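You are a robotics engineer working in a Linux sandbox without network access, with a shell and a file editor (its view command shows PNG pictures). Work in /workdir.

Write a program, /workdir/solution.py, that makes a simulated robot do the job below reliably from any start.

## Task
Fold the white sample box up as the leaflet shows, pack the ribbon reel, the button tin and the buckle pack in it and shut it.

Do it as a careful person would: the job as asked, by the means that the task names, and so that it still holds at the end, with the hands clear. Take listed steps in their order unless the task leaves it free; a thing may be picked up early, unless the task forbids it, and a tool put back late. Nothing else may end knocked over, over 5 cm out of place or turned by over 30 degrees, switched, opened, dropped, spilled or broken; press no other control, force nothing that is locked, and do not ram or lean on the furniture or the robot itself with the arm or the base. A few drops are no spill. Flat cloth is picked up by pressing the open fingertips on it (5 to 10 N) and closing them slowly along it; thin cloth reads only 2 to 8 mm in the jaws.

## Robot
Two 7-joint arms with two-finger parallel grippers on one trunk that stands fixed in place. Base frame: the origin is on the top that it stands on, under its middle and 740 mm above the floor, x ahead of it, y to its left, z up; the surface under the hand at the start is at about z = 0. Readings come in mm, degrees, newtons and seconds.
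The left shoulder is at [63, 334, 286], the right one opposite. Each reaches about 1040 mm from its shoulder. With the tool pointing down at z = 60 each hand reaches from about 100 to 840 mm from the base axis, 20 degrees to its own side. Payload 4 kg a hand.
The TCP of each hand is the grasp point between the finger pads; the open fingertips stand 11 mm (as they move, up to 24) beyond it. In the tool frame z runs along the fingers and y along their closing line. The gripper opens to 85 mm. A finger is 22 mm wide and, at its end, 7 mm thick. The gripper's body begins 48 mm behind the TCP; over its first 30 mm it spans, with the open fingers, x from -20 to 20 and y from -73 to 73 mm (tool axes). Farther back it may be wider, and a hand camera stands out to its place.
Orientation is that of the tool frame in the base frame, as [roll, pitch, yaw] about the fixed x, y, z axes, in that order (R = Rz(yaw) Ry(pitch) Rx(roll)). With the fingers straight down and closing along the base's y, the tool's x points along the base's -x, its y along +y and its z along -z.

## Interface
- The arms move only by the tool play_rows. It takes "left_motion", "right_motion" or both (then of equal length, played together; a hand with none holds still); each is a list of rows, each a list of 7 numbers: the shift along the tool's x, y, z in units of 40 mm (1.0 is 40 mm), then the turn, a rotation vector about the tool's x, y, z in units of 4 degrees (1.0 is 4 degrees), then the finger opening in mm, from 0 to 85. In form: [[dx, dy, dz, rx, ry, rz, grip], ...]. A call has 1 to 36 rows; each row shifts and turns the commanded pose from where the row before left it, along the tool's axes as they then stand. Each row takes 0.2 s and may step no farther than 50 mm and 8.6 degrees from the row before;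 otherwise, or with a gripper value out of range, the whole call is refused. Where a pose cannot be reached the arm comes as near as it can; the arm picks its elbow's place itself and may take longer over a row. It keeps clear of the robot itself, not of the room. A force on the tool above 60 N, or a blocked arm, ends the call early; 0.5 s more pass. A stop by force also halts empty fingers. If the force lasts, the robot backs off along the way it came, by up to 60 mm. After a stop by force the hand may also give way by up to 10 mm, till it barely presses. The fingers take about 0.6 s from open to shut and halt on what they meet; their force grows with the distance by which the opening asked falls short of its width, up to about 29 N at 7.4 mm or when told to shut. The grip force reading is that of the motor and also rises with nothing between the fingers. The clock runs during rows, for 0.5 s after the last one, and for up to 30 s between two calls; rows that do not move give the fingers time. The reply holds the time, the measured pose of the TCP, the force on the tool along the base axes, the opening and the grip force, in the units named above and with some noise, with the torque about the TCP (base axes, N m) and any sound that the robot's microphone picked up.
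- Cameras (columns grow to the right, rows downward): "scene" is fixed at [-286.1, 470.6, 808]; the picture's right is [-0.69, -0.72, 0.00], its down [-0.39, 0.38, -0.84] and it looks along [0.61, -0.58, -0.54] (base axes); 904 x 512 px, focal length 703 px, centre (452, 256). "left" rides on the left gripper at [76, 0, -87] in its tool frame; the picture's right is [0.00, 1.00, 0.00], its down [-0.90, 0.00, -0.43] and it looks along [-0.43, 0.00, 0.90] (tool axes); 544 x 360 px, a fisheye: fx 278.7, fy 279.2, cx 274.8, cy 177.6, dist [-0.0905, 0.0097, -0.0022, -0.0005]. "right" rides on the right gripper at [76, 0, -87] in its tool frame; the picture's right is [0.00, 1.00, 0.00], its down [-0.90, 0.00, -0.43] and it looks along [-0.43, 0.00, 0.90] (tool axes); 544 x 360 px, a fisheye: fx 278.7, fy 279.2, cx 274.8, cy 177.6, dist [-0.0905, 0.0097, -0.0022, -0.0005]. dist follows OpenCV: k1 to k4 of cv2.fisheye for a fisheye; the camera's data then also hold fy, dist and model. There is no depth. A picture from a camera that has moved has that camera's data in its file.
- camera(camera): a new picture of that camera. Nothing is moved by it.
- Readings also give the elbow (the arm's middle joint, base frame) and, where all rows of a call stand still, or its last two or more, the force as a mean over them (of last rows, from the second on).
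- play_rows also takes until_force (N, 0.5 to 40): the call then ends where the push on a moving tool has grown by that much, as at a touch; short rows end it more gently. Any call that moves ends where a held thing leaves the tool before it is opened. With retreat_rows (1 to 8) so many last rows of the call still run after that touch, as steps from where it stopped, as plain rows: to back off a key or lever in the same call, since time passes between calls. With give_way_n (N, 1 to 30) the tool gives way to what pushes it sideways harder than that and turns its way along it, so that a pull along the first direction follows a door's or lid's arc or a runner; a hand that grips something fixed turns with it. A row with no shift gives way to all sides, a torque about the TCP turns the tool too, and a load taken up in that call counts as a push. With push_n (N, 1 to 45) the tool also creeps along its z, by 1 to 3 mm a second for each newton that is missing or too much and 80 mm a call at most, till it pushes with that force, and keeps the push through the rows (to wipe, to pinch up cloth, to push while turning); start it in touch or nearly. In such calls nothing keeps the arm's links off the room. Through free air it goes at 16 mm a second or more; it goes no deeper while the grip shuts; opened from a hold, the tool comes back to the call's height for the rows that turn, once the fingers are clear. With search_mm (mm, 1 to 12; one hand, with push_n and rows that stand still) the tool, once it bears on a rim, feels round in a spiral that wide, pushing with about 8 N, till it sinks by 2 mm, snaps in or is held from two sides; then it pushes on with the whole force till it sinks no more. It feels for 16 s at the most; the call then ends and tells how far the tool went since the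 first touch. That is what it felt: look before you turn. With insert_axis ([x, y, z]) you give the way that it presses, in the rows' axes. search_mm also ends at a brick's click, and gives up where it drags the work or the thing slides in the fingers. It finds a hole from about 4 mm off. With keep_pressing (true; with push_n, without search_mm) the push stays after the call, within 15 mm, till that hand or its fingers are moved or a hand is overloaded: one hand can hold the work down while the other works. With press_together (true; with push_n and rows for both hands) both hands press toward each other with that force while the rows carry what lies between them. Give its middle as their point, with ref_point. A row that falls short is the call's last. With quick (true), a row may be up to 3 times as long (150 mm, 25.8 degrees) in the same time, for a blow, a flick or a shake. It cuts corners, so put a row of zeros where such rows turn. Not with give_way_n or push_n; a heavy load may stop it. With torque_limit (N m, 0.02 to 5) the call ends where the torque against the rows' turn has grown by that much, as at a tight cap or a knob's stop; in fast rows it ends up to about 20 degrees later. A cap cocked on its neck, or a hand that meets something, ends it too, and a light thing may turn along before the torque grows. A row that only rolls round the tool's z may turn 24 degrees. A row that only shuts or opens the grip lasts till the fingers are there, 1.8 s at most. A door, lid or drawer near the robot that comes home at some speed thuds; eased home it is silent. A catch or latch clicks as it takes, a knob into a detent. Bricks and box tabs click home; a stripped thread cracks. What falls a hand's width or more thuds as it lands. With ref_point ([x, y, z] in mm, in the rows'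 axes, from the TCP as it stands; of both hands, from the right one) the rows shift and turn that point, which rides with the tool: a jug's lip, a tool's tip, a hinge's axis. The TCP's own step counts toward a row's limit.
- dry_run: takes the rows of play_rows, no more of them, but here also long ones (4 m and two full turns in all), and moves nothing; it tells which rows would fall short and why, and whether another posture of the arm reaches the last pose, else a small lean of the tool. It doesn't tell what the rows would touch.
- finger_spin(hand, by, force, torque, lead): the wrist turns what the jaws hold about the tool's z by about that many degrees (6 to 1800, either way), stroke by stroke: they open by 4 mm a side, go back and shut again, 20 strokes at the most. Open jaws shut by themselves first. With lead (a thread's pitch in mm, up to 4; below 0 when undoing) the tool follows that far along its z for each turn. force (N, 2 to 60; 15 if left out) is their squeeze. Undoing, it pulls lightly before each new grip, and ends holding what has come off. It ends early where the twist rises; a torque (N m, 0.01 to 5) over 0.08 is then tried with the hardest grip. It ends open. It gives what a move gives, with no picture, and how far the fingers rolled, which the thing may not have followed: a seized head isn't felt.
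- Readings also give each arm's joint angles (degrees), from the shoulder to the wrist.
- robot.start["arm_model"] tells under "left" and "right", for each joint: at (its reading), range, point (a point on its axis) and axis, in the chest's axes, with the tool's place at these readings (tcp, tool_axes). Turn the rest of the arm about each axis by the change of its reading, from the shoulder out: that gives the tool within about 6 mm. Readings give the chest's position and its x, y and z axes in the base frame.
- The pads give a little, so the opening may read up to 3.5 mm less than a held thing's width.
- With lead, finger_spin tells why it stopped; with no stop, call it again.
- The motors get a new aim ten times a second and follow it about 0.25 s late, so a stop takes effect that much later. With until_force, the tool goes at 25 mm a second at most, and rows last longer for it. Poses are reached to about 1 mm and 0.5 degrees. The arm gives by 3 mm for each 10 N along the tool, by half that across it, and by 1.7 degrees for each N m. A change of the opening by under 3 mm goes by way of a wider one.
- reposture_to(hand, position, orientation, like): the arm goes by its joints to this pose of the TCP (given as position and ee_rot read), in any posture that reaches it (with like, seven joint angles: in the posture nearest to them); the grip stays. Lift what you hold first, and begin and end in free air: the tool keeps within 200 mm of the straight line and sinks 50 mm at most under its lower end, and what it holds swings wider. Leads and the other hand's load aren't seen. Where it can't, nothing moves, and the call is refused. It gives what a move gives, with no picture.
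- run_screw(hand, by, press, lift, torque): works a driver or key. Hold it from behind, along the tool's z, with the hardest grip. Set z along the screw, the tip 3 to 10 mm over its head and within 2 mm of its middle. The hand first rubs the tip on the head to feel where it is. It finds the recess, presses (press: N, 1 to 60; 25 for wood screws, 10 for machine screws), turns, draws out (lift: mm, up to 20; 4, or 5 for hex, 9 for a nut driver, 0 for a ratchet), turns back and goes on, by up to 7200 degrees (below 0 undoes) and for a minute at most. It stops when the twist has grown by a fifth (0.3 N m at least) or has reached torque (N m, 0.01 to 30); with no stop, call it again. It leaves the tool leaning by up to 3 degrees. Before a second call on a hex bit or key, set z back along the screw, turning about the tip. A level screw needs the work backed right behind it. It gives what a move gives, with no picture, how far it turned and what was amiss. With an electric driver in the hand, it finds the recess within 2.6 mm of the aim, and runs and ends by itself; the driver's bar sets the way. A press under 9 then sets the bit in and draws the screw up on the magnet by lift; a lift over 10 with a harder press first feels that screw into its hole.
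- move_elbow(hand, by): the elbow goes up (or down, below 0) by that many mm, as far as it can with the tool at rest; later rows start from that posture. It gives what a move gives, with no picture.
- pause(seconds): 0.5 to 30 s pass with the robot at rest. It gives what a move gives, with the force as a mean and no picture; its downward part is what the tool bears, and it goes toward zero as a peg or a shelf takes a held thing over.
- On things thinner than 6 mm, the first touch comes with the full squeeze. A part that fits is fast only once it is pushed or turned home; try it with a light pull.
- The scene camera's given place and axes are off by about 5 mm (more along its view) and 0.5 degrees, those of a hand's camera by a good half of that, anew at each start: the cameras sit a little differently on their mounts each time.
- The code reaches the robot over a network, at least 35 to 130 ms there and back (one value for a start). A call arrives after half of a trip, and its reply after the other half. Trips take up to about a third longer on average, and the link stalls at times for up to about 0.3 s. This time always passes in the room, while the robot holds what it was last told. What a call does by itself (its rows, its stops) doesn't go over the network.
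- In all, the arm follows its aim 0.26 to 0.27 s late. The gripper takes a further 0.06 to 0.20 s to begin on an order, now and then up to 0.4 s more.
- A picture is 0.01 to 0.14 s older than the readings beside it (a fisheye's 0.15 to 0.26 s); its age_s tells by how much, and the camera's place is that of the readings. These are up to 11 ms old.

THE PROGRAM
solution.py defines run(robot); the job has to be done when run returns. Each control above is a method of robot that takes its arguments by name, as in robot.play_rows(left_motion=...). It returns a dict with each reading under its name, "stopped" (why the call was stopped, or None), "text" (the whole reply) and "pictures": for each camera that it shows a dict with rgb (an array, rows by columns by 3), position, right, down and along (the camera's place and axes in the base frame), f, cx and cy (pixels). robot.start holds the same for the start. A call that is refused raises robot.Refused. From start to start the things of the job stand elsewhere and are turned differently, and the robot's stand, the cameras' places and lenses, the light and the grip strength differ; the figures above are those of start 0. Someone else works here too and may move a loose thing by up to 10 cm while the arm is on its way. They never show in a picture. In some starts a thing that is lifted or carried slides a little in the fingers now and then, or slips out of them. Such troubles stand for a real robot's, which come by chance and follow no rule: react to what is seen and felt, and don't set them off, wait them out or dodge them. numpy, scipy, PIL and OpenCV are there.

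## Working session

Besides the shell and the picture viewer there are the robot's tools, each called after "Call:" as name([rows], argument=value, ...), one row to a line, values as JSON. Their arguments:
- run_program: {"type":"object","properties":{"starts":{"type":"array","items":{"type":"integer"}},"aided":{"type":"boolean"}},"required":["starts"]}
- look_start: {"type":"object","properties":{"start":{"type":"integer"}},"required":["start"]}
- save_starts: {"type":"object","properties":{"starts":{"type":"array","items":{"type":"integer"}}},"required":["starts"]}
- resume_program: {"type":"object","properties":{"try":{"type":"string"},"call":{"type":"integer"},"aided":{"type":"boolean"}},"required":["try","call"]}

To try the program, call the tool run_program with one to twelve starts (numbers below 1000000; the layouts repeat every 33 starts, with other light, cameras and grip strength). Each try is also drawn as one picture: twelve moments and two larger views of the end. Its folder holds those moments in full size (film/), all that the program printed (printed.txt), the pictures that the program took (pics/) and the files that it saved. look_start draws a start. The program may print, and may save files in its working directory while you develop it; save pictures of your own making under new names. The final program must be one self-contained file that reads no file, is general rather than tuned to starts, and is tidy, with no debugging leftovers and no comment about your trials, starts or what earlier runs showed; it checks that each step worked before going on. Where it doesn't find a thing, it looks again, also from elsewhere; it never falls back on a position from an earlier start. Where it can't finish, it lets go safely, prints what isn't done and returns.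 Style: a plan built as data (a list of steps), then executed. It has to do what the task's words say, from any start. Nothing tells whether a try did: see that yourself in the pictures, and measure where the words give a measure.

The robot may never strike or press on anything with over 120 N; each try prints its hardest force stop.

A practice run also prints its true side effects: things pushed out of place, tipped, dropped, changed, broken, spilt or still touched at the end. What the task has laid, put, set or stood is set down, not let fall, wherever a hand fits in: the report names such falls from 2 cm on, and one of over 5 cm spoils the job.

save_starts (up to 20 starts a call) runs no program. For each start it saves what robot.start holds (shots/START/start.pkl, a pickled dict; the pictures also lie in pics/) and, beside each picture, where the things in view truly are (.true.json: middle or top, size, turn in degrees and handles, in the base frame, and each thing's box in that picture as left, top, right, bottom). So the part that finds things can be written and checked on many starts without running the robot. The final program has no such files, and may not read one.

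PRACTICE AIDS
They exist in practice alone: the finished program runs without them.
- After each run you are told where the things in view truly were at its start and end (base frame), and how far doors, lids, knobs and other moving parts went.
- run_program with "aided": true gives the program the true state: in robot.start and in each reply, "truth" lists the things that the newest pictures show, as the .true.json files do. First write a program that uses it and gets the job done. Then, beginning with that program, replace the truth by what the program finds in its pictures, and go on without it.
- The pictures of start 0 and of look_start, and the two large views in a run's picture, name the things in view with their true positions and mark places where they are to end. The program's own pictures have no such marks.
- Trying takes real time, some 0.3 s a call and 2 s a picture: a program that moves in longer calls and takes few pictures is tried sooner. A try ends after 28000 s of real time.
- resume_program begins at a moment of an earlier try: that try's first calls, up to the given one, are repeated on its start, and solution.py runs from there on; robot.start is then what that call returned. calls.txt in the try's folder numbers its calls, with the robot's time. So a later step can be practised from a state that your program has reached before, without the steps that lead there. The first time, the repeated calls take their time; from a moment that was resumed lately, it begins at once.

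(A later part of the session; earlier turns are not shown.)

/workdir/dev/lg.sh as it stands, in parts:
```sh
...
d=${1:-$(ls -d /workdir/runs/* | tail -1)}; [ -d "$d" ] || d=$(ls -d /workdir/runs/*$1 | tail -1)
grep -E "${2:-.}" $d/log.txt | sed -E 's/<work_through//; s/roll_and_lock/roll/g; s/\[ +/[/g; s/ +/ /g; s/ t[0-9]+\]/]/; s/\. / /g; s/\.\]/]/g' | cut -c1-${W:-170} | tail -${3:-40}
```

```bash
cd /workdir; for s in 37 44 54 88; do grep -A8 "favours" runs/079_start$s/log.txt | tail -9 | grep -E "favours|likeliest|fit@" | cut -c1-150 | tail -4; echo; done; for s in 64 47 88; do echo "#### $s"; grep -n -m1 "no free path" runs/079_start$s/log.txt; n=$(grep -n -m1 "no free path" runs/079_start$s/log.txt | cut -d: -f1); sed -n "$((n-9)),$((n+4))p" runs/079_start$s/log.txt | sed -E 's/ +/ /g' | cut -c1-210; done; echo "#### 51"; grep -E "^==|^!!" runs/079_start51/log.txt | cut -c1-250 | head -20
```

```text
  favours 0.91
  likeliest {} true {'back': 90, 'lid': 93}
  fit@548 share 0.73 n319 moved[-2.7 -0.9 -1.6] sd[0.7 0.6 0.4]

  favours 0.90
  likeliest {'back': 88, 'lid': 96} true {'back': 90, 'lid': 92}
  fit@598 share 0.75 n339 moved[-1.  -2.1 -1.2] sd[0.5 0.9 0.3] ERR[-0.7 -2.9  0.1] lw:90/96 rw:90/98

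  favours 0.90
  likeliest {} true {'back': 88, 'lid': 94}
  fit@507 share 0.78 n325 moved[-0.8  1.5  1.5] sd[0.7 0.7 0.3] ERR[ 0.3 -1.3  0.1] 

  likeliest {} true {'back': 88, 'lid': 94}
  fit@652 share 0.50 n202 moved[-0.2 -3.2  0.1] sd[0.7 0.5 0.4]
  likeliest {} true {'back': 88, 'lid': 94}
  fit@652 share 0.50 n202 moved[ 0.5 -2.8 -0.2] sd[0.7 0.5 0.4]

#### 64
88:!! slide: Trouble there is no free path for the left hand
 [90 t131] move<reach R[ 96.2 45.1 107.6] F[ 0.5 0.8 -0.1] g30 | 
 [91 t134] slide<next_step R[96.7 45.6 51.8] F[ 0.6 -0.5 0.5] g30 | 
 [92 t135] close<slide R[96.6 45.6 51.8] F[-0. 0. -0.1] g3 | 
 [93 t136] slide<next_step R[171. 39.8 51.8] F[-0.8 0.6 -0.3] g3 | box[ 34. 136. 99.]
 [94 t138] set_gap<slide R[96.4 45. 51.8] F[ 0.1 -0.1 -0.2] g30 | 
 [95 t139] slide<next_step R[ 95.7 44. 112.4] F[-0.1 -0.2 -0.7] g30 | 
 fit@98 share 0.88 n261 moved[-0.2 1.1 0.3] sd[0.5 0.5 0.2] ERR[-1.2 1.5 0.5] 
 [99 t142] travel<park R[-109.4 -74.8 301.1] F[-0.2 -0.5 0.3] g30 | 
 [100 t152] travel<park R[-105.7 -76.6 300.1] F[ 0.4 0.1 -0.6] g30 | 
!! slide: Trouble there is no free path for the left hand
 [101 t163] release<start_afresh L[ 374. -562.8 300.5] F[-0.3 -0.1 0. ] g0 | 
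 [102 t164] release<start_afresh R[-105.8 -76.6 300.1] F[ 0.1 -0.3 0.1] g30 | 
 [103 t167] travel<park L[ 83.8 -404.8 298.5] F[-0.2 0.2 0.2] g0 | 
 [104 t169] travel<park L[ 37.3 -320.6 300.6] F[ 0.5 -0.4 -0.7] g0 J[ 13 0 -7 108 0 72 -45] | 
#### 47
237:!! curl: Trouble there is no free path for the left hand
 [257 t440] slide<next_step R[ 37. 176.2 52.3] F[ 1.2 -0.8 2.4] g3 E52/137 J[ 48 65 -47 61 44 70 -10] | box[201. 216. -9.]
 [258 t441] set_gap<slide R[96.4 45.2 51. ] F[-0.1 -0.7 0.7] g30 E52/134 J[ 49 65 -46 62 44 70 -10] | 
 [259 t442] slide<next_step R[ 97.3 45.3 111.7] F[-0.1 -0.6 0.2] g30 E52/130 J[ 49 61 -48 58 42 76 -8] | 
 fit@262 share 0.85 n173 moved[ 0.2 -1.2 -0.1] sd[0.4 0.5 0.2] ERR[ 0.1 -1.8 0.3] 
== curl: front at call 262, box [201.1 214.2 -8.7]
 [263 t445] travel<park R[ 110. -129.5 299.9] F[-0.6 -0.6 -0.3] g30 E52/139 J[ 25 32 -60 80 28 83 -10] | 
 [264 t447] raise_elbow<travel E52/72 | 
 [265 t453] travel<park R[ 109.5 -131.3 300.6] F[-0.7 0.9 0.4] g30 E52/72 | 
 [266 t455] raise_elbow<travel E52/42 | 
!! curl: Trouble there is no free path for the left hand
 [267 t461] release<start_afresh L[-490.3 -88.4 297.6] F[-0.1 -0.1 -0.2] g0 | 
 [268 t462] release<start_afresh R[ 109.5 -131.3 300.6] F[-0.4 -0.6 0.3] g30 | 
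 [269 t477] travel<park L[-355.9 -132.3 301.4] F[0.1 1.5 0.2] g0 J[108 1 -32 107 1 72 45] | 
 [271 t481] travel<park R[ 109.4 -132.5 301.4] F[-0.2 1.1 0.2] g30 | 
#### 88
76:!! fold: Trouble there is no free path for the left hand
== fold: right side at call 76, box [ 303.6 -255.5 156.9]
 [77 t121] travel<go R[-58.9 32.9 114.2] F[ 0.3 -1. -0.1] g0 | 
 [78 t124] travel<go R[-22.6 62.2 127. ] F[-0.8 -0.1 0.4] g0 | 
 fit@81 share 0.82 n287 moved[-0.2 -0. -0.3] sd[0.5 0.6 0.2] ERR[ 2.3 -0.6 -0.5] 
 [82 t126] move<come_down R[-22.6 66.8 65.7] F[-0.2 0.6 -0.3] g0 | 
 [83 t126] move<reach R[-7.6 53.4 42.3] F[-0. 0.1 -0.9] g0 | 
 [84 t127] move<reach R[-9.4 54.5 42.6] F[0.6 0.4 0.1] g0 | 
 [85 t129] touch<come_down R[-8.7 53.2 28.9] F[0.2 0.2 2.1] g0 touch | 
 [86 t130] stay<hold R[-8.8 53.5 27.5] F[ 1.4 0.8 28.1] g0 H38 | 
!! fold: Trouble there is no free path for the left hand
 [87 t137] release<start_afresh L[778.6 -5.2 299.6] F[-0.1 -0. -0. ] g0 H38 | 
 [88 t138] let_go<release R[-9.4 51.8 51.4] F[-0.1 -0.1 0. ] g0 | 
 [89 t139] let_go<release R[-24.3 62.8 68.2] F[ 0.5 1. -0.2] g0 | 
 [91 t171] travel<park R[-153.6 16.3 301.5] F[-1. -0.3 -0.6] g0 | 
#### 51
== fold: left side at call 15, box [ 197.5 -115.3  181.2]
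== slide left [-96.5   0.   52. ] [ 195.8 -114.   181.6]->[ 155.8 -154.   146.6] (8)
== fold: right side at call 75, box [ 156.2 -153.8  146.1]
== tuck in: left front ear at call 115, box [ 157.3 -155.   146.6]
== slide left [-96.5   0.   52. ] [ 154.8 -155.1  147.5]->[ 154.8 -155.1  137.5] (3)
== tuck in: right back ear at call 171, box [ 154.7 -155.8  137.2]
== slide left [-96.5   0.   52. ] [ 154.6 -155.7  137.1]->[ 154.6 -115.7  122.1] (4)
== tuck in: right front ear at call 221, box [ 154.7 -116.5  121.7]
!! next_step: Trouble the hands can't get at the box
!! next_step: Trouble the hands can't get at the box
!! next_step: Trouble the hands can't get at the box
!! next_step: Trouble the hands can't get at the box
!! next_step: Trouble the hands can't get at the box
!! next_step: Trouble the hands can't get at the box
```

```bash
cd /workdir; ls; ls dev; cat dev/a_core.py
```

```text
dev
dev_bak_0810
dev_bak_1400
dev_bak_1630
dev_old
pics
runs
shots
solution.py
start0
tmp
a_core.py
arms.pkl
b_ways.py
c_job.py
d_sight.py
e1.py
e2.py
e3.py
e4.py
e_plan.py
ed.py
f_job.py
kin.py
last.sh
layouts.py
lg.sh
lib0.py
lib1.py
mk.sh
off.py
seg.sh
stages.py
states.py
u_wings.py
vis.py
x1.py
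x2.py
x3.py
x4.py
x5.py
x6.py
x7.py
x8.py
y1.py
y2.py
y3.py
y4.py
y5.py
y6.py
y7.py
y8.py
y9.py
z_dev.py
"""Folds the white sample box, packs the three trimmings in it and shuts it.

Lengths are in mm, angles in degrees, forces in N.  The box frame has its origin on the table
under the middle of the box's floor, y toward the lid and z up.
"""
import re
import time
from itertools import product

import cv2
import numpy as np
from scipy import ndimage, sparse
from scipy.sparse.csgraph import dijkstra
from scipy.spatial import cKDTree
from scipy.spatial.distance import cdist
from scipy.spatial.transform import Rotation

X, Y, Z = np.eye(3)
HANDS = ("left", "right")


class Trouble(Exception):
    """A step did not come out as it should."""


# ---------------------------------------------------------------- geometry

def vec(*values):
    return np.array(values, float)


def unit(v):
    return v / np.linalg.norm(v, axis=-1, keepdims=True)


def sin(a):
    return np.sin(np.radians(a))


def cos(a):
    return np.cos(np.radians(a))


def bearing(v):
    return np.degrees(np.arctan2(v[..., 1], v[..., 0]))


def heading(a):
    return np.stack([cos(a), sin(a), np.zeros_like(a, dtype=float)], -1)


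def wrap(a):
    return (a + 180) % 360 - 180


def turn(rotvec):
    return Rotation.from_rotvec(rotvec, degrees=True).as_matrix()


def spin(a):
    return turn(np.multiply.outer(a, Z))


def angle_between(R0, R1):
    return np.degrees(Rotation.from_matrix(R0.T @ R1).magnitude())


def downward(yaw, lean=np.zeros(3)):
    """A tool that points down with its x toward yaw; the wrist then leans by the level vector lean."""
    return turn(np.cross(Z, lean)) @ spin(yaw) @ np.diag([1.0, -1.0, -1.0])


def place(pose, points):
    """Points of a frame that lies on the table at pose = (x, y, yaw), in the base frame."""
    return points @ spin(pose[2]).T + vec(pose[0], pose[1], 0)


def place_each(poses, points):
    return points @ spin(poses[:, 2]).transpose(0, 2, 1) + poses[:, None] * vec(1, 1, 0)


def unplace(pose, points):
    return (points - vec(pose[0], pose[1], 0)) @ spin(pose[2])


def segment_distance(points, a, b):
    d = points - a
    t = np.clip(d @ (b - a) / ((b - a) @ (b - a)), 0, 1)
    return np.linalg.norm(d - t[..., None] * (b - a), axis=-1)


def along(a, b, step):
    return np.linspace(a, b, max(2, int(np.ceil(np.linalg.norm(np.subtract(b, a)) / step)) + 1))


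def inside(polygon, points):
    """Whether the points lie in a convex polygon."""
    edges = np.roll(polygon, -1, 0) - polygon
    d = points[..., None, :2] - polygon
    side = edges[:, 0] * d[..., 1] - edges[:, 1] * d[..., 0]
    return (side >= 0).all(-1) | (side <= 0).all(-1)


def both_sides(*right_half):
    return [*right_half, *[(-x, y) for x, y in right_half[::-1]]]


def oblong(width, length):
    return np.array(both_sides((width / 2, -length / 2), (width / 2, length / 2)))


def oblong_distance(outline, points):
    beyond = abs(points[..., :2]) - outline.max(0)
    return np.linalg.norm(np.maximum(beyond, 0), axis=-1) + np.minimum(beyond.max(-1), 0)


def disc(width):
    return width / 2 * heading(np.arange(0, 360, 15))[:, :2]


# ---------------------------------------------------------------- the box

CARD = 3.0
HALF_W, HALF_D, WALL = 96.5, 86.6, 51.0
EAR_Y, LID_HALF_W, LID_Y, FLAP_Y = 83.2, 92.1, 137.6, 300.5
TOP_Y, INNER_Y, INNER_END = -137.6, -144.4, -192.3


def blank_panels():
    """name: (parent, point of the crease, direction from the crease into the panel, outline), as cut."""
    panels = {
        "floor": (None, None, None, both_sides((HALF_W, -HALF_D), (HALF_W, HALF_D))),
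        "front": ("floor", -HALF_D * Y, -Y, both_sides((HALF_W, TOP_Y), (HALF_W, -HALF_D))),
        "top": ("front", TOP_Y * Y, -Y, both_sides((92.5, INNER_Y), (92.5, TOP_Y))),
        "inner": ("top", INNER_Y * Y, -Y, both_sides((90, INNER_END), (93.8, INNER_Y))),
        "back": ("floor", HALF_D * Y, Y, both_sides((95, HALF_D), (95, LID_Y))),
        "lid": ("back", LID_Y * Y, Y, both_sides((LID_HALF_W, LID_Y), (LID_HALF_W, FLAP_Y))),
        "flap": ("lid", FLAP_Y * Y, Y, both_sides((88, FLAP_Y), (75.5, 343.3))),
    }
    for s, hand in ((-1, "left"), (1, "right")):
        def mirrored(*points, ys=1):
            return [(s * x, ys * y) for x, y in points]
        panels[hand + " side"] = ("floor", s * HALF_W * X, s * X,
                                  mirrored((HALF_W, -EAR_Y), (147.3, -EAR_Y), (147.3, EAR_Y), (HALF_W, EAR_Y)))
        panels[hand + " wing"] = ("lid", s * LID_HALF_W * X + 231 * Y, s * X,
                                  mirrored((LID_HALF_W, 142), (103, 147), (118, 163), (128, 180), (134.7, 193),
                                           (134.7, 277.5), (LID_HALF_W, 295)))
        for ys, end in ((-1, "front"), (1, "back")):
            panels[f"{hand} {end} ear"] = (hand + " side", ys * EAR_Y * Y, ys * Y,
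                                           mirrored((98.5, EAR_Y), (145.4, EAR_Y), (145.4, 123), (135.7, 141.3),
                                                    (98.5, 141.3), ys=ys))
    return {name: (*p[:3], np.array(p[3], float)) for name, p in panels.items()}


PANELS = blank_panels()


def panel_frames(angles):
    """For each panel, (R, t) that takes its flat points to the box frame with the creases at these angles."""
    frames = {"floor": (np.eye(3), np.zeros(3))}
    for name, (parent, point, outward, _) in PANELS.items():
        if parent:
            R0, t0 = frames[parent]
            R = turn(np.cross(outward, Z) * angles.get(name, 0))
            pivot = point + CARD / 2 * Z
            frames[name] = (R0 @ R, R0 @ (pivot - R @ pivot) + t0)
    return frames


def panel_samples(outline, step=12):
    rim = np.vstack([along(a, b, step) for a, b in zip(outline, np.roll(outline, -1, 0))])
    lo, hi = outline.min(0), outline.max(0)
    grid = np.mgrid[lo[0]:hi[0]:step, lo[1]:hi[1]:step].reshape(2, -1).T
    flat = np.vstack([rim, grid[inside(outline, grid)]])
    return np.c_[flat, np.full(len(flat), CARD / 2)]


SAMPLES = {name: panel_samples(panel[3]) for name, panel in PANELS.items()}
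BORDERS = {name: np.vstack([along([*a, CARD / 2], [*b, CARD / 2], 25)[1:] for a, b in zip(outline, np.roll(outline, -1, 0))])
           for name, (*_, outline) in PANELS.items()}


def card_points(angles, samples=SAMPLES):
    """Points all over the card, or along the panels' borders, in the box frame."""
    return np.vstack([samples[name] @ R.T + t for name, (R, t) in panel_frames(angles).items()])


# ---------------------------------------------------------------- the robot's shape and reach

UPPER_ARM, FOREARM, WRIST_TO_TCP = 420.8, 314.3, 309.5
SHOULDER = {"left": vec(60, 330, 285.7), "right": vec(60, -330, 285.7)}
POLE = [(vec(0, 0, 0), vec(0, 0, 40), 52), (vec(-80, 0, 105), vec(52, 0, 105), 34),
        (vec(0, 0, 110), vec(-250, 0, 1060), 32)]
FEET = [(s * vec(1, 1, 0), s + 10 * Z, 50) for s in SHOULDER.values()]
FIXED_BALLS = np.array([(*p, r) for a, b, r in POLE + FEET for p in along(a, b, r)])


def other(hand):
    return HANDS[1 - HANDS.index(hand)]


def tip_length(gap):
    """How far the fingertips stand beyond the TCP."""
    return np.interp(gap, (0, 20, 40, 60, 85), (24, 24.2, 22.8, 18.8, 11.2))


def hand_balls(gap):
    """Balls (x, y, z, radius) that cover a hand, in the tool frame; the fingers' come first."""
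    tip, y = tip_length(gap), gap / 2
    pairs = [(0, y + 3, tip - 10, 11), (0, y + 5, tip - 28, 12), (0, y + 12, tip - 48, 17),
             (0, 28 + 0.7 * y, tip - 68, 19), (0, 44 + 0.25 * y, -64 - 0.25 * y, 20), (0, 18, -74, 26),
             (56, 28, -152, 25)]
    singles = [(0, 0, -112, 41), (-42, 0, -102, 22), (80, 0, -100, 23), (52, 0, -112, 14),
               (0, 0, -150, 39), (0, 0, -190, 39), (0, 0, -230, 39), (0, 0, -268, 42), (0, 0, -WRIST_TO_TCP, 50)]
    return np.array([(x, s * y, z, r) for x, y, z, r in pairs for s in (1, -1)] + singles)


def hand_centres(P, R, gap):
    """Centres (n, balls, 3) of a hand's balls at n poses."""
    gaps = np.broadcast_to(gap, len(P))
    kinds, index = np.unique(gaps, return_inverse=True)
    local = np.array([hand_balls(g)[:, :3] for g in kinds])[index]
    return P[:, None] + local @ R.transpose(0, 2, 1)


HAND_RADII = hand_balls(0)[:, 3]
FOREARM_AT, UPPER_AT = vec(0.17, 0.34, 0.5, 0.67, 0.84, 1.0), vec(0.15, 0.3, 0.45, 0.6, 0.75, 0.88)
ARM_RADII = np.r_[HAND_RADII, 44, 44, 46, 48, 50, 58, np.full(6, 52)]


def arm_centres(hand, centres, elbow):
    """Adds the balls of the forearm and the upper arm to those of a hand."""
    wrist, shoulder = centres[:, -1], SHOULDER[hand]
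    return np.concatenate([centres, wrist[:, None] + FOREARM_AT[:, None] * (elbow - wrist)[:, None],
                           shoulder + UPPER_AT[:, None] * (elbow - shoulder)[:, None]], 1)


def posture(hand, P, R):
    """The elbow-up posture at n poses: the room left to the joints' ends (as mm), the elbow, the last joint."""
    axis = R[:, :, 2]
    reach = P - WRIST_TO_TCP * axis - SHOULDER[hand]
    d = np.linalg.norm(reach, axis=1)
    toward = reach / d[:, None]
    hinge = unit(np.cross(Z, toward))
    first = np.clip((UPPER_ARM ** 2 - FOREARM ** 2 + d ** 2) / (2 * d), 0, UPPER_ARM)
    upper = first[:, None] * toward + np.sqrt(UPPER_ARM ** 2 - first ** 2)[:, None] * np.cross(toward, hinge)
    forearm = unit(reach - upper)
    bend = np.degrees(np.arccos(np.clip((forearm * axis).sum(1), -1, 1)))
    wrist_hinge = np.cross(forearm, axis)
    wrist_hinge = unit(wrist_hinge * np.sign((wrist_hinge * hinge).sum(1))[:, None] + 0.1 * hinge)
    roll = np.degrees(np.arctan2((wrist_hinge * R[:, :, 0]).sum(1), -(wrist_hinge * R[:, :, 1]).sum(1)))
    room = np.min([722 - d, d - 246, 3 * (115 - bend), 1.5 * (170 - abs(roll)), 2 * (170 - abs(bearing(reach))),
                   np.hypot(reach[:, 0], reach[:, 1]) - 120], 0)
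    return room, SHOULDER[hand] + upper, roll


def arm_balls(hand, poses):
    """Centres of the whole arm's balls at poses (p, R, gap)."""
    P, R, gaps = (np.array(column) for column in zip(*poses))
    return arm_centres(hand, hand_centres(P, R, gaps), posture(hand, P, R)[1])


def to_chart(hand, P, R):
    """Poses as (bearing, radius and height of the wrist, lean out and across, roll): straight lines
    in these terms keep the tool pointing down and never wind the wrist past its end."""
    wrist = P - WRIST_TO_TCP * R[:, :, 2] - SHOULDER[hand] * vec(1, 1, 0)
    azimuth = bearing(wrist)
    local = spin(-azimuth) @ R
    up = -local[:, :, 2]
    lean = np.degrees(np.arccos(np.clip(up[:, 2], -1, 1)))[:, None] * heading(bearing(up))
    roll = bearing((turn(-np.cross(Z, lean)) @ local)[:, :, 0])
    return np.c_[azimuth, np.hypot(wrist[:, 0], wrist[:, 1]), wrist[:, 2], lean[:, :2], roll]


def from_chart(hand, C):
    R = spin(C[:, 0]) @ downward(C[:, 5], np.c_[C[:, 3:5], np.zeros(len(C))])
    wrist = SHOULDER[hand] * vec(1, 1, 0) + C[:, 1:2] * heading(C[:, 0]) + C[:, 2:3] * Z
    return wrist + WRIST_TO_TCP * R[:, :, 2], R


CHART_SCALE = vec(8, 1, 1, 5.5, 5.5, 3)


TABLE, BOARD, BOARD_HEIGHT = oblong(1500, 800), oblong(100, 280), 9.0
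LEAFLET_W, LEAFLET_TOP, LEAFLET_HEEL = 420, vec(0, 135, 265), vec(0, 193, 0)
THING_HEIGHT, CLUTTER_HEIGHT = 18.5, 110.0


class Room:
    """Distances to what the arms and the box must keep clear of.  The wall is behind the table's +y edge."""

    STEP, CORNER, CELLS = 12.0, vec(-840, -1200, 0), (166, 201, 76)

    def __init__(self, table, leaflet, board, clutter):
        self.table, self.board = table, board
        grid = np.moveaxis(np.indices(self.CELLS), 0, -1) * self.STEP + self.CORNER
        ground, z = grid[:, :, :1], grid[:1, :1, :, 2]
        wall = TABLE[:, 1].max() + 5 - unplace(table, ground)[..., 1]
        low = [(oblong_distance(BOARD, unplace(board, ground)), BOARD_HEIGHT + THING_HEIGHT),
               (cKDTree(clutter).query(ground)[0] - 10, CLUTTER_HEIGHT)]
        q = unplace(leaflet, grid)
        aside = np.maximum(abs(q[..., 0]) - LEAFLET_W / 2, 0)
        q[..., 0] = 0
        tent = np.hypot(aside, np.min([segment_distance(q, np.zeros(3), end) for end in (LEAFLET_TOP, LEAFLET_HEEL)], 0)) - 5
        self.plan = np.min([wall, tent[:, :, :1], *(d for d, _ in low)], 0)[..., 0]
        self.space = np.minimum(tent, wall)
        for d, height in low:
            self.space = np.minimum(self.space, np.hypot(np.maximum(d, 0), np.maximum(z - height, 0)))
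        for a, b, r in POLE + FEET:
            self.space = np.minimum(self.space, segment_distance(grid, a, b) - r)

    def look_up(self, field, points):
        cells = np.moveaxis((points - self.CORNER) / self.STEP, -1, 0)[:field.ndim]
        return ndimage.map_coordinates(field, cells, order=1, mode="nearest")

    def clearance(self, centres, skip=0):
        """Of whole arms (n, balls, 3), but for their first balls and the root of the upper arm."""
        keep = np.r_[skip:len(ARM_RADII) - len(UPPER_AT), -3, -2, -1]
        return (self.look_up(self.space, centres[:, keep]) - ARM_RADII[keep]).min(1)

    def card_clearance(self, poses, card):
        """Of points of the box at many poses.  Flat card passes under the robot's feet."""
        flat = card[:, 2] < CARD + 2
        return np.hstack([self.look_up(self.plan, place_each(poses, card[flat])),
                          self.look_up(self.space, place_each(poses, card[~flat]))]).min(1)

    def on_table(self, points):
        """How far the points lie within the table's edges."""
        return -oblong_distance(TABLE, unplace(self.table, points))


def ball_gap(a, radii_a, b, radii_b):
    """Least gap of each of n sets of balls a (n, k, 3) to all the balls b (..., m, 3)."""
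    b = b.reshape(-1, 3)
    d = cdist(a.reshape(-1, 3), b) - np.resize(radii_b, len(b))
    return (d.min(1).reshape(a.shape[:2]) - radii_a).min(1)


def connect(start, goal, advance, sample):
    """A path between two points, found by growing a tree from each; or None.
    advance(a, b) tells how far one gets from a straight toward b."""
    trees = [[start]], [[goal]]
    for i in range(800):
        aim, branches = sample(), {}
        for side in (i % 2, 1 - i % 2):
            near = min(trees[side], key=lambda branch: np.linalg.norm(branch[-1] - aim))
            aim = advance(near[-1], aim)
            branches[side] = near + [aim]
            trees[side].append(branches[side])
        if branches[0][-1] is branches[1][-1]:
            break
    else:
        return None
    points = branches[0] + branches[1][-2::-1]
    points = [point for a, b in zip(points, points[1:]) for point in along(a, b, 120)[1:]]
    path = [start]
    while points:
        far = next((k for k in range(len(points) - 1, 0, -1) if advance(path[-1], points[k]) is points[k]), 0)
        path, points = path + [points[far]], points[far + 1:]
    return path


# ---------------------------------------------------------------- moving the arms

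class Arms:
    """The robot's controls, in terms of poses in the base frame."""

    def __init__(self, robot):
        self.robot = robot
        self.reply = robot.start
        self.gap = {hand: 85.0 for hand in HANDS}
        self.carried, self.clicks = None, 0
        self.random = np.random.default_rng(0)

    def call(self, control, **arguments):
        self.reply = getattr(self.robot, control)(**arguments)
        self.clicks += str(self.reply.get("heard")).count("click")

    def pose(self, hand):
        return (vec(*self.reply[hand + "_position"]),
                Rotation.from_euler("xyz", self.reply[hand + "_ee_rot"], degrees=True).as_matrix())

    def force(self, hand):
        return vec(*self.reply[hand + "_contact_force"])

    def chart(self, hand):
        return to_chart(hand, *(part[None] for part in self.pose(hand)))[0]

    def centres(self, hand):
        p, R = self.pose(hand)
        return arm_centres(hand, hand_centres(p[None], R[None], self.gap[hand]), vec(*self.reply[hand + "_elbow"])[None])

    def rows(self, hand, poses, step, twist):
        """The rows that lead through the poses, each with the pose that it ends at."""
        p, R = self.pose(hand)
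        rows = []
        for p1, R1, *gap in poses:
            self.gap[hand] = float(gap[0]) if gap else self.gap[hand]
            rotvec = Rotation.from_matrix(R.T @ R1).as_rotvec(degrees=True)
            n = int(np.ceil(max(np.linalg.norm(p1 - p) / step, np.linalg.norm(rotvec) / twist, 1)))
            shift = (p1 - p) / n
            for _ in range(n):
                row = [*(R.T @ shift / 40).tolist(), *(rotvec / n / 4).tolist(), self.gap[hand]]
                p, R = p + shift, R @ turn(rotvec / n)
                rows.append((row, (p, R, self.gap[hand])))
        return rows

    def play(self, hand, poses, step=48, twist=8.4, push=None, **options):
        """Moves through poses (p, R) or (p, R, gap); push is a force (base frame) to keep up meanwhile.
        Returns whether a stop ended the move.  Card that slides off an empty hand doesn't stop it."""
        while poses:
            if push is not None:
                options.update(push_n=float(np.linalg.norm(push)), insert_axis=unit(push @ self.pose(hand)[1]).tolist())
            rows, ends = zip(*self.rows(hand, poses, step, twist))
            self.call("play_rows", **{hand + "_motion": list(rows[:36])}, **options)
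            stop, done = self.reply["stopped"], 36
            if stop:
                if "left the tool" not in stop or self.carried:
                    return True
                done = max(1, int(re.search(r"row (\d+)", stop)[1]) - 1)
            poses = ends[done:]
        return False

    def move(self, hand, poses, **options):
        """The same, where nothing should stop the hand."""
        if self.play(hand, poses, **options) or np.linalg.norm(self.pose(hand)[0] - poses[-1][0]) > 25:
            raise Trouble(f"the {hand} hand was stopped on its way")

    def can_follow(self, hand, poses):
        """Asks the robot, with nothing moving, whether the hand gets to all these poses."""
        gap = self.gap[hand]
        rows = [row for row, _ in self.rows(hand, poses[::-1 - len(poses) // 36][::-1], 1000, 180)]
        self.gap[hand] = gap
        text = self.robot.dry_run(**{hand + "_motion": rows})["text"]
        return all(float(by) < 3 for by in re.findall(r"short by ([\d.]+) mm", text))

    def reach(self, hand, p, R, within=0.8):
        """Goes straight to a pose and takes out the error that a long move leaves."""
        for _ in range(3):
            if np.linalg.norm(self.pose(hand)[0] - p) < within and angle_between(self.pose(hand)[1], R) < 1:
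                return
            self.move(hand, [(p, R)])
        if np.linalg.norm(self.pose(hand)[0] - p) > within + 3:
            raise Trouble(f"the {hand} hand does not reach its pose")

    def raise_elbow(self, hand):
        """Brings the elbow back to where the plans take it to be."""
        highest = posture(hand, *(part[None] for part in self.pose(hand)))[1][0]
        if np.linalg.norm(highest - self.reply[hand + "_elbow"]) > 60:
            self.call("move_elbow", hand=hand, by=400)

    def travel(self, hand, route):
        """Follows a route in stretches, as the elbow lags on a long one.  Returns whether it got to the end."""
        for start in range(0, len(route), 12):
            stretch = route[start:start + 12]
            if self.play(hand, stretch) or np.linalg.norm(self.pose(hand)[0] - stretch[-1][0]) > 25:
                return False
            self.raise_elbow(hand)
        return True

    def shift(self, hand, by, **options):
        p, R = self.pose(hand)
        return self.play(hand, [(p + by, R)], **options)

    def touch(self, hand, by, force=2.5):
        return self.shift(hand, by, step=5, until_force=force)

    def stay(self, hand, rows, **options):
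        return self.play(hand, [self.pose(hand)] * rows, **options)

    def set_gap(self, hand, gap):
        if gap != self.gap[hand]:
            self.gap[hand] = float(gap)
            self.call("play_rows", **{hand + "_motion": [[0, 0, 0, 0, 0, 0, float(gap)]]})

    def close(self, hand):
        """Shuts the fingers and gives the width of what is between them."""
        self.gap[hand] = 0.0
        self.call("play_rows", **{hand + "_motion": [[0, 0, 0, 0, 0, 0, 0]]})
        return self.reply[hand + "_finger_gap"]

    def pause(self, hand, seconds):
        """Gives the mean force on a hand meanwhile."""
        self.call("pause", seconds=seconds)
        return vec(*self.reply[hand + "_mean force"])

    def picture(self, camera):
        return self.robot.camera(camera=camera)["pictures"][camera]

    def balls(self):
        """Balls (x, y, z, radius) that cover the whole robot."""
        return np.vstack([FIXED_BALLS, *(np.c_[self.centres(hand)[0], ARM_RADII] for hand in HANDS)])

    def route(self, hand, p, R, gap, room, card, margin=22):
        """Poses that lead the hand to (p, R), clear of the room, the card and the other arm; or None.
        The elbow stays ahead of the shoulder, since behind it the arm may turn over into another posture."""
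        others, tree = self.centres(other(hand)), cKDTree(card)
        widest = max(gap, self.gap[hand])

        def clearance(C):
            P, Rs = from_chart(hand, C)
            joints, elbow, _ = posture(hand, P, Rs)
            hands = [hand_centres(P, Rs, g) for g in {gap, widest}]
            arm = arm_centres(hand, hands[0], elbow)
            ahead = ((elbow - SHOULDER[hand]) * heading(C[:, 0])).sum(1) + 10
            return np.min([joints + margin, ahead, room.clearance(arm), ball_gap(arm, ARM_RADII, others, ARM_RADII) - 5]
                          + [(np.minimum(tree.query(h)[0], h[..., 2]) - HAND_RADII).min(1) for h in hands], 0)

        here = self.pose(hand)
        ends = to_chart(hand, np.array([here[0], p]), np.array([here[1], R])) * CHART_SCALE
        at_ends = np.minimum(clearance(ends / CHART_SCALE), margin) - 3

        def advance(a, b):
            C = along(a, b, 16)
            blocked = clearance(C / CHART_SCALE) < np.minimum((at_ends + 0.15 * cdist(C, ends)).min(1), margin)
            return C[max(blocked.argmax() - 2, 0)] if blocked.any() else b

        def sample():
            if self.random.random() < 0.5:
                return ends[self.random.integers(2)] + self.random.normal(size=6) * 90 + 100 * np.eye(6)[2]
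            return self.random.uniform((-160, 240, 380, -15, -15, -150), (160, 660, 900, 15, 15, 150)) * CHART_SCALE

        for rise in (0, 40, 90, 160, 250, 330):
            lifted = ends.copy()
            lifted[:, 2] = np.maximum(ends[:, 2], ends[:, 2].min() + rise)
            path = [ends[0], *lifted, ends[1]] if rise else list(ends)
            if all(advance(a, b) is b for a, b in zip(path, path[1:])):
                break
        else:
            path = connect(*ends, advance, sample) if at_ends[1] > -15 else None
        return path and self.thin_out(hand, np.array(path) / CHART_SCALE)

    @staticmethod
    def thin_out(hand, path):
        """Poses along a path of the chart, each as far from the last as one row goes."""
        poses = []
        for a, b in zip(path, path[1:]):
            P, R = from_chart(hand, along(a * CHART_SCALE, b * CHART_SCALE, 4) / CHART_SCALE)
            last = 0
            for i in range(1, len(P)):
                if i == len(P) - 1 or np.linalg.norm(P[i + 1] - P[last]) > 47 or angle_between(R[last], R[i + 1]) > 8.2:
                    poses.append((P[i], R[i]))
                    last = i
        return poses
```

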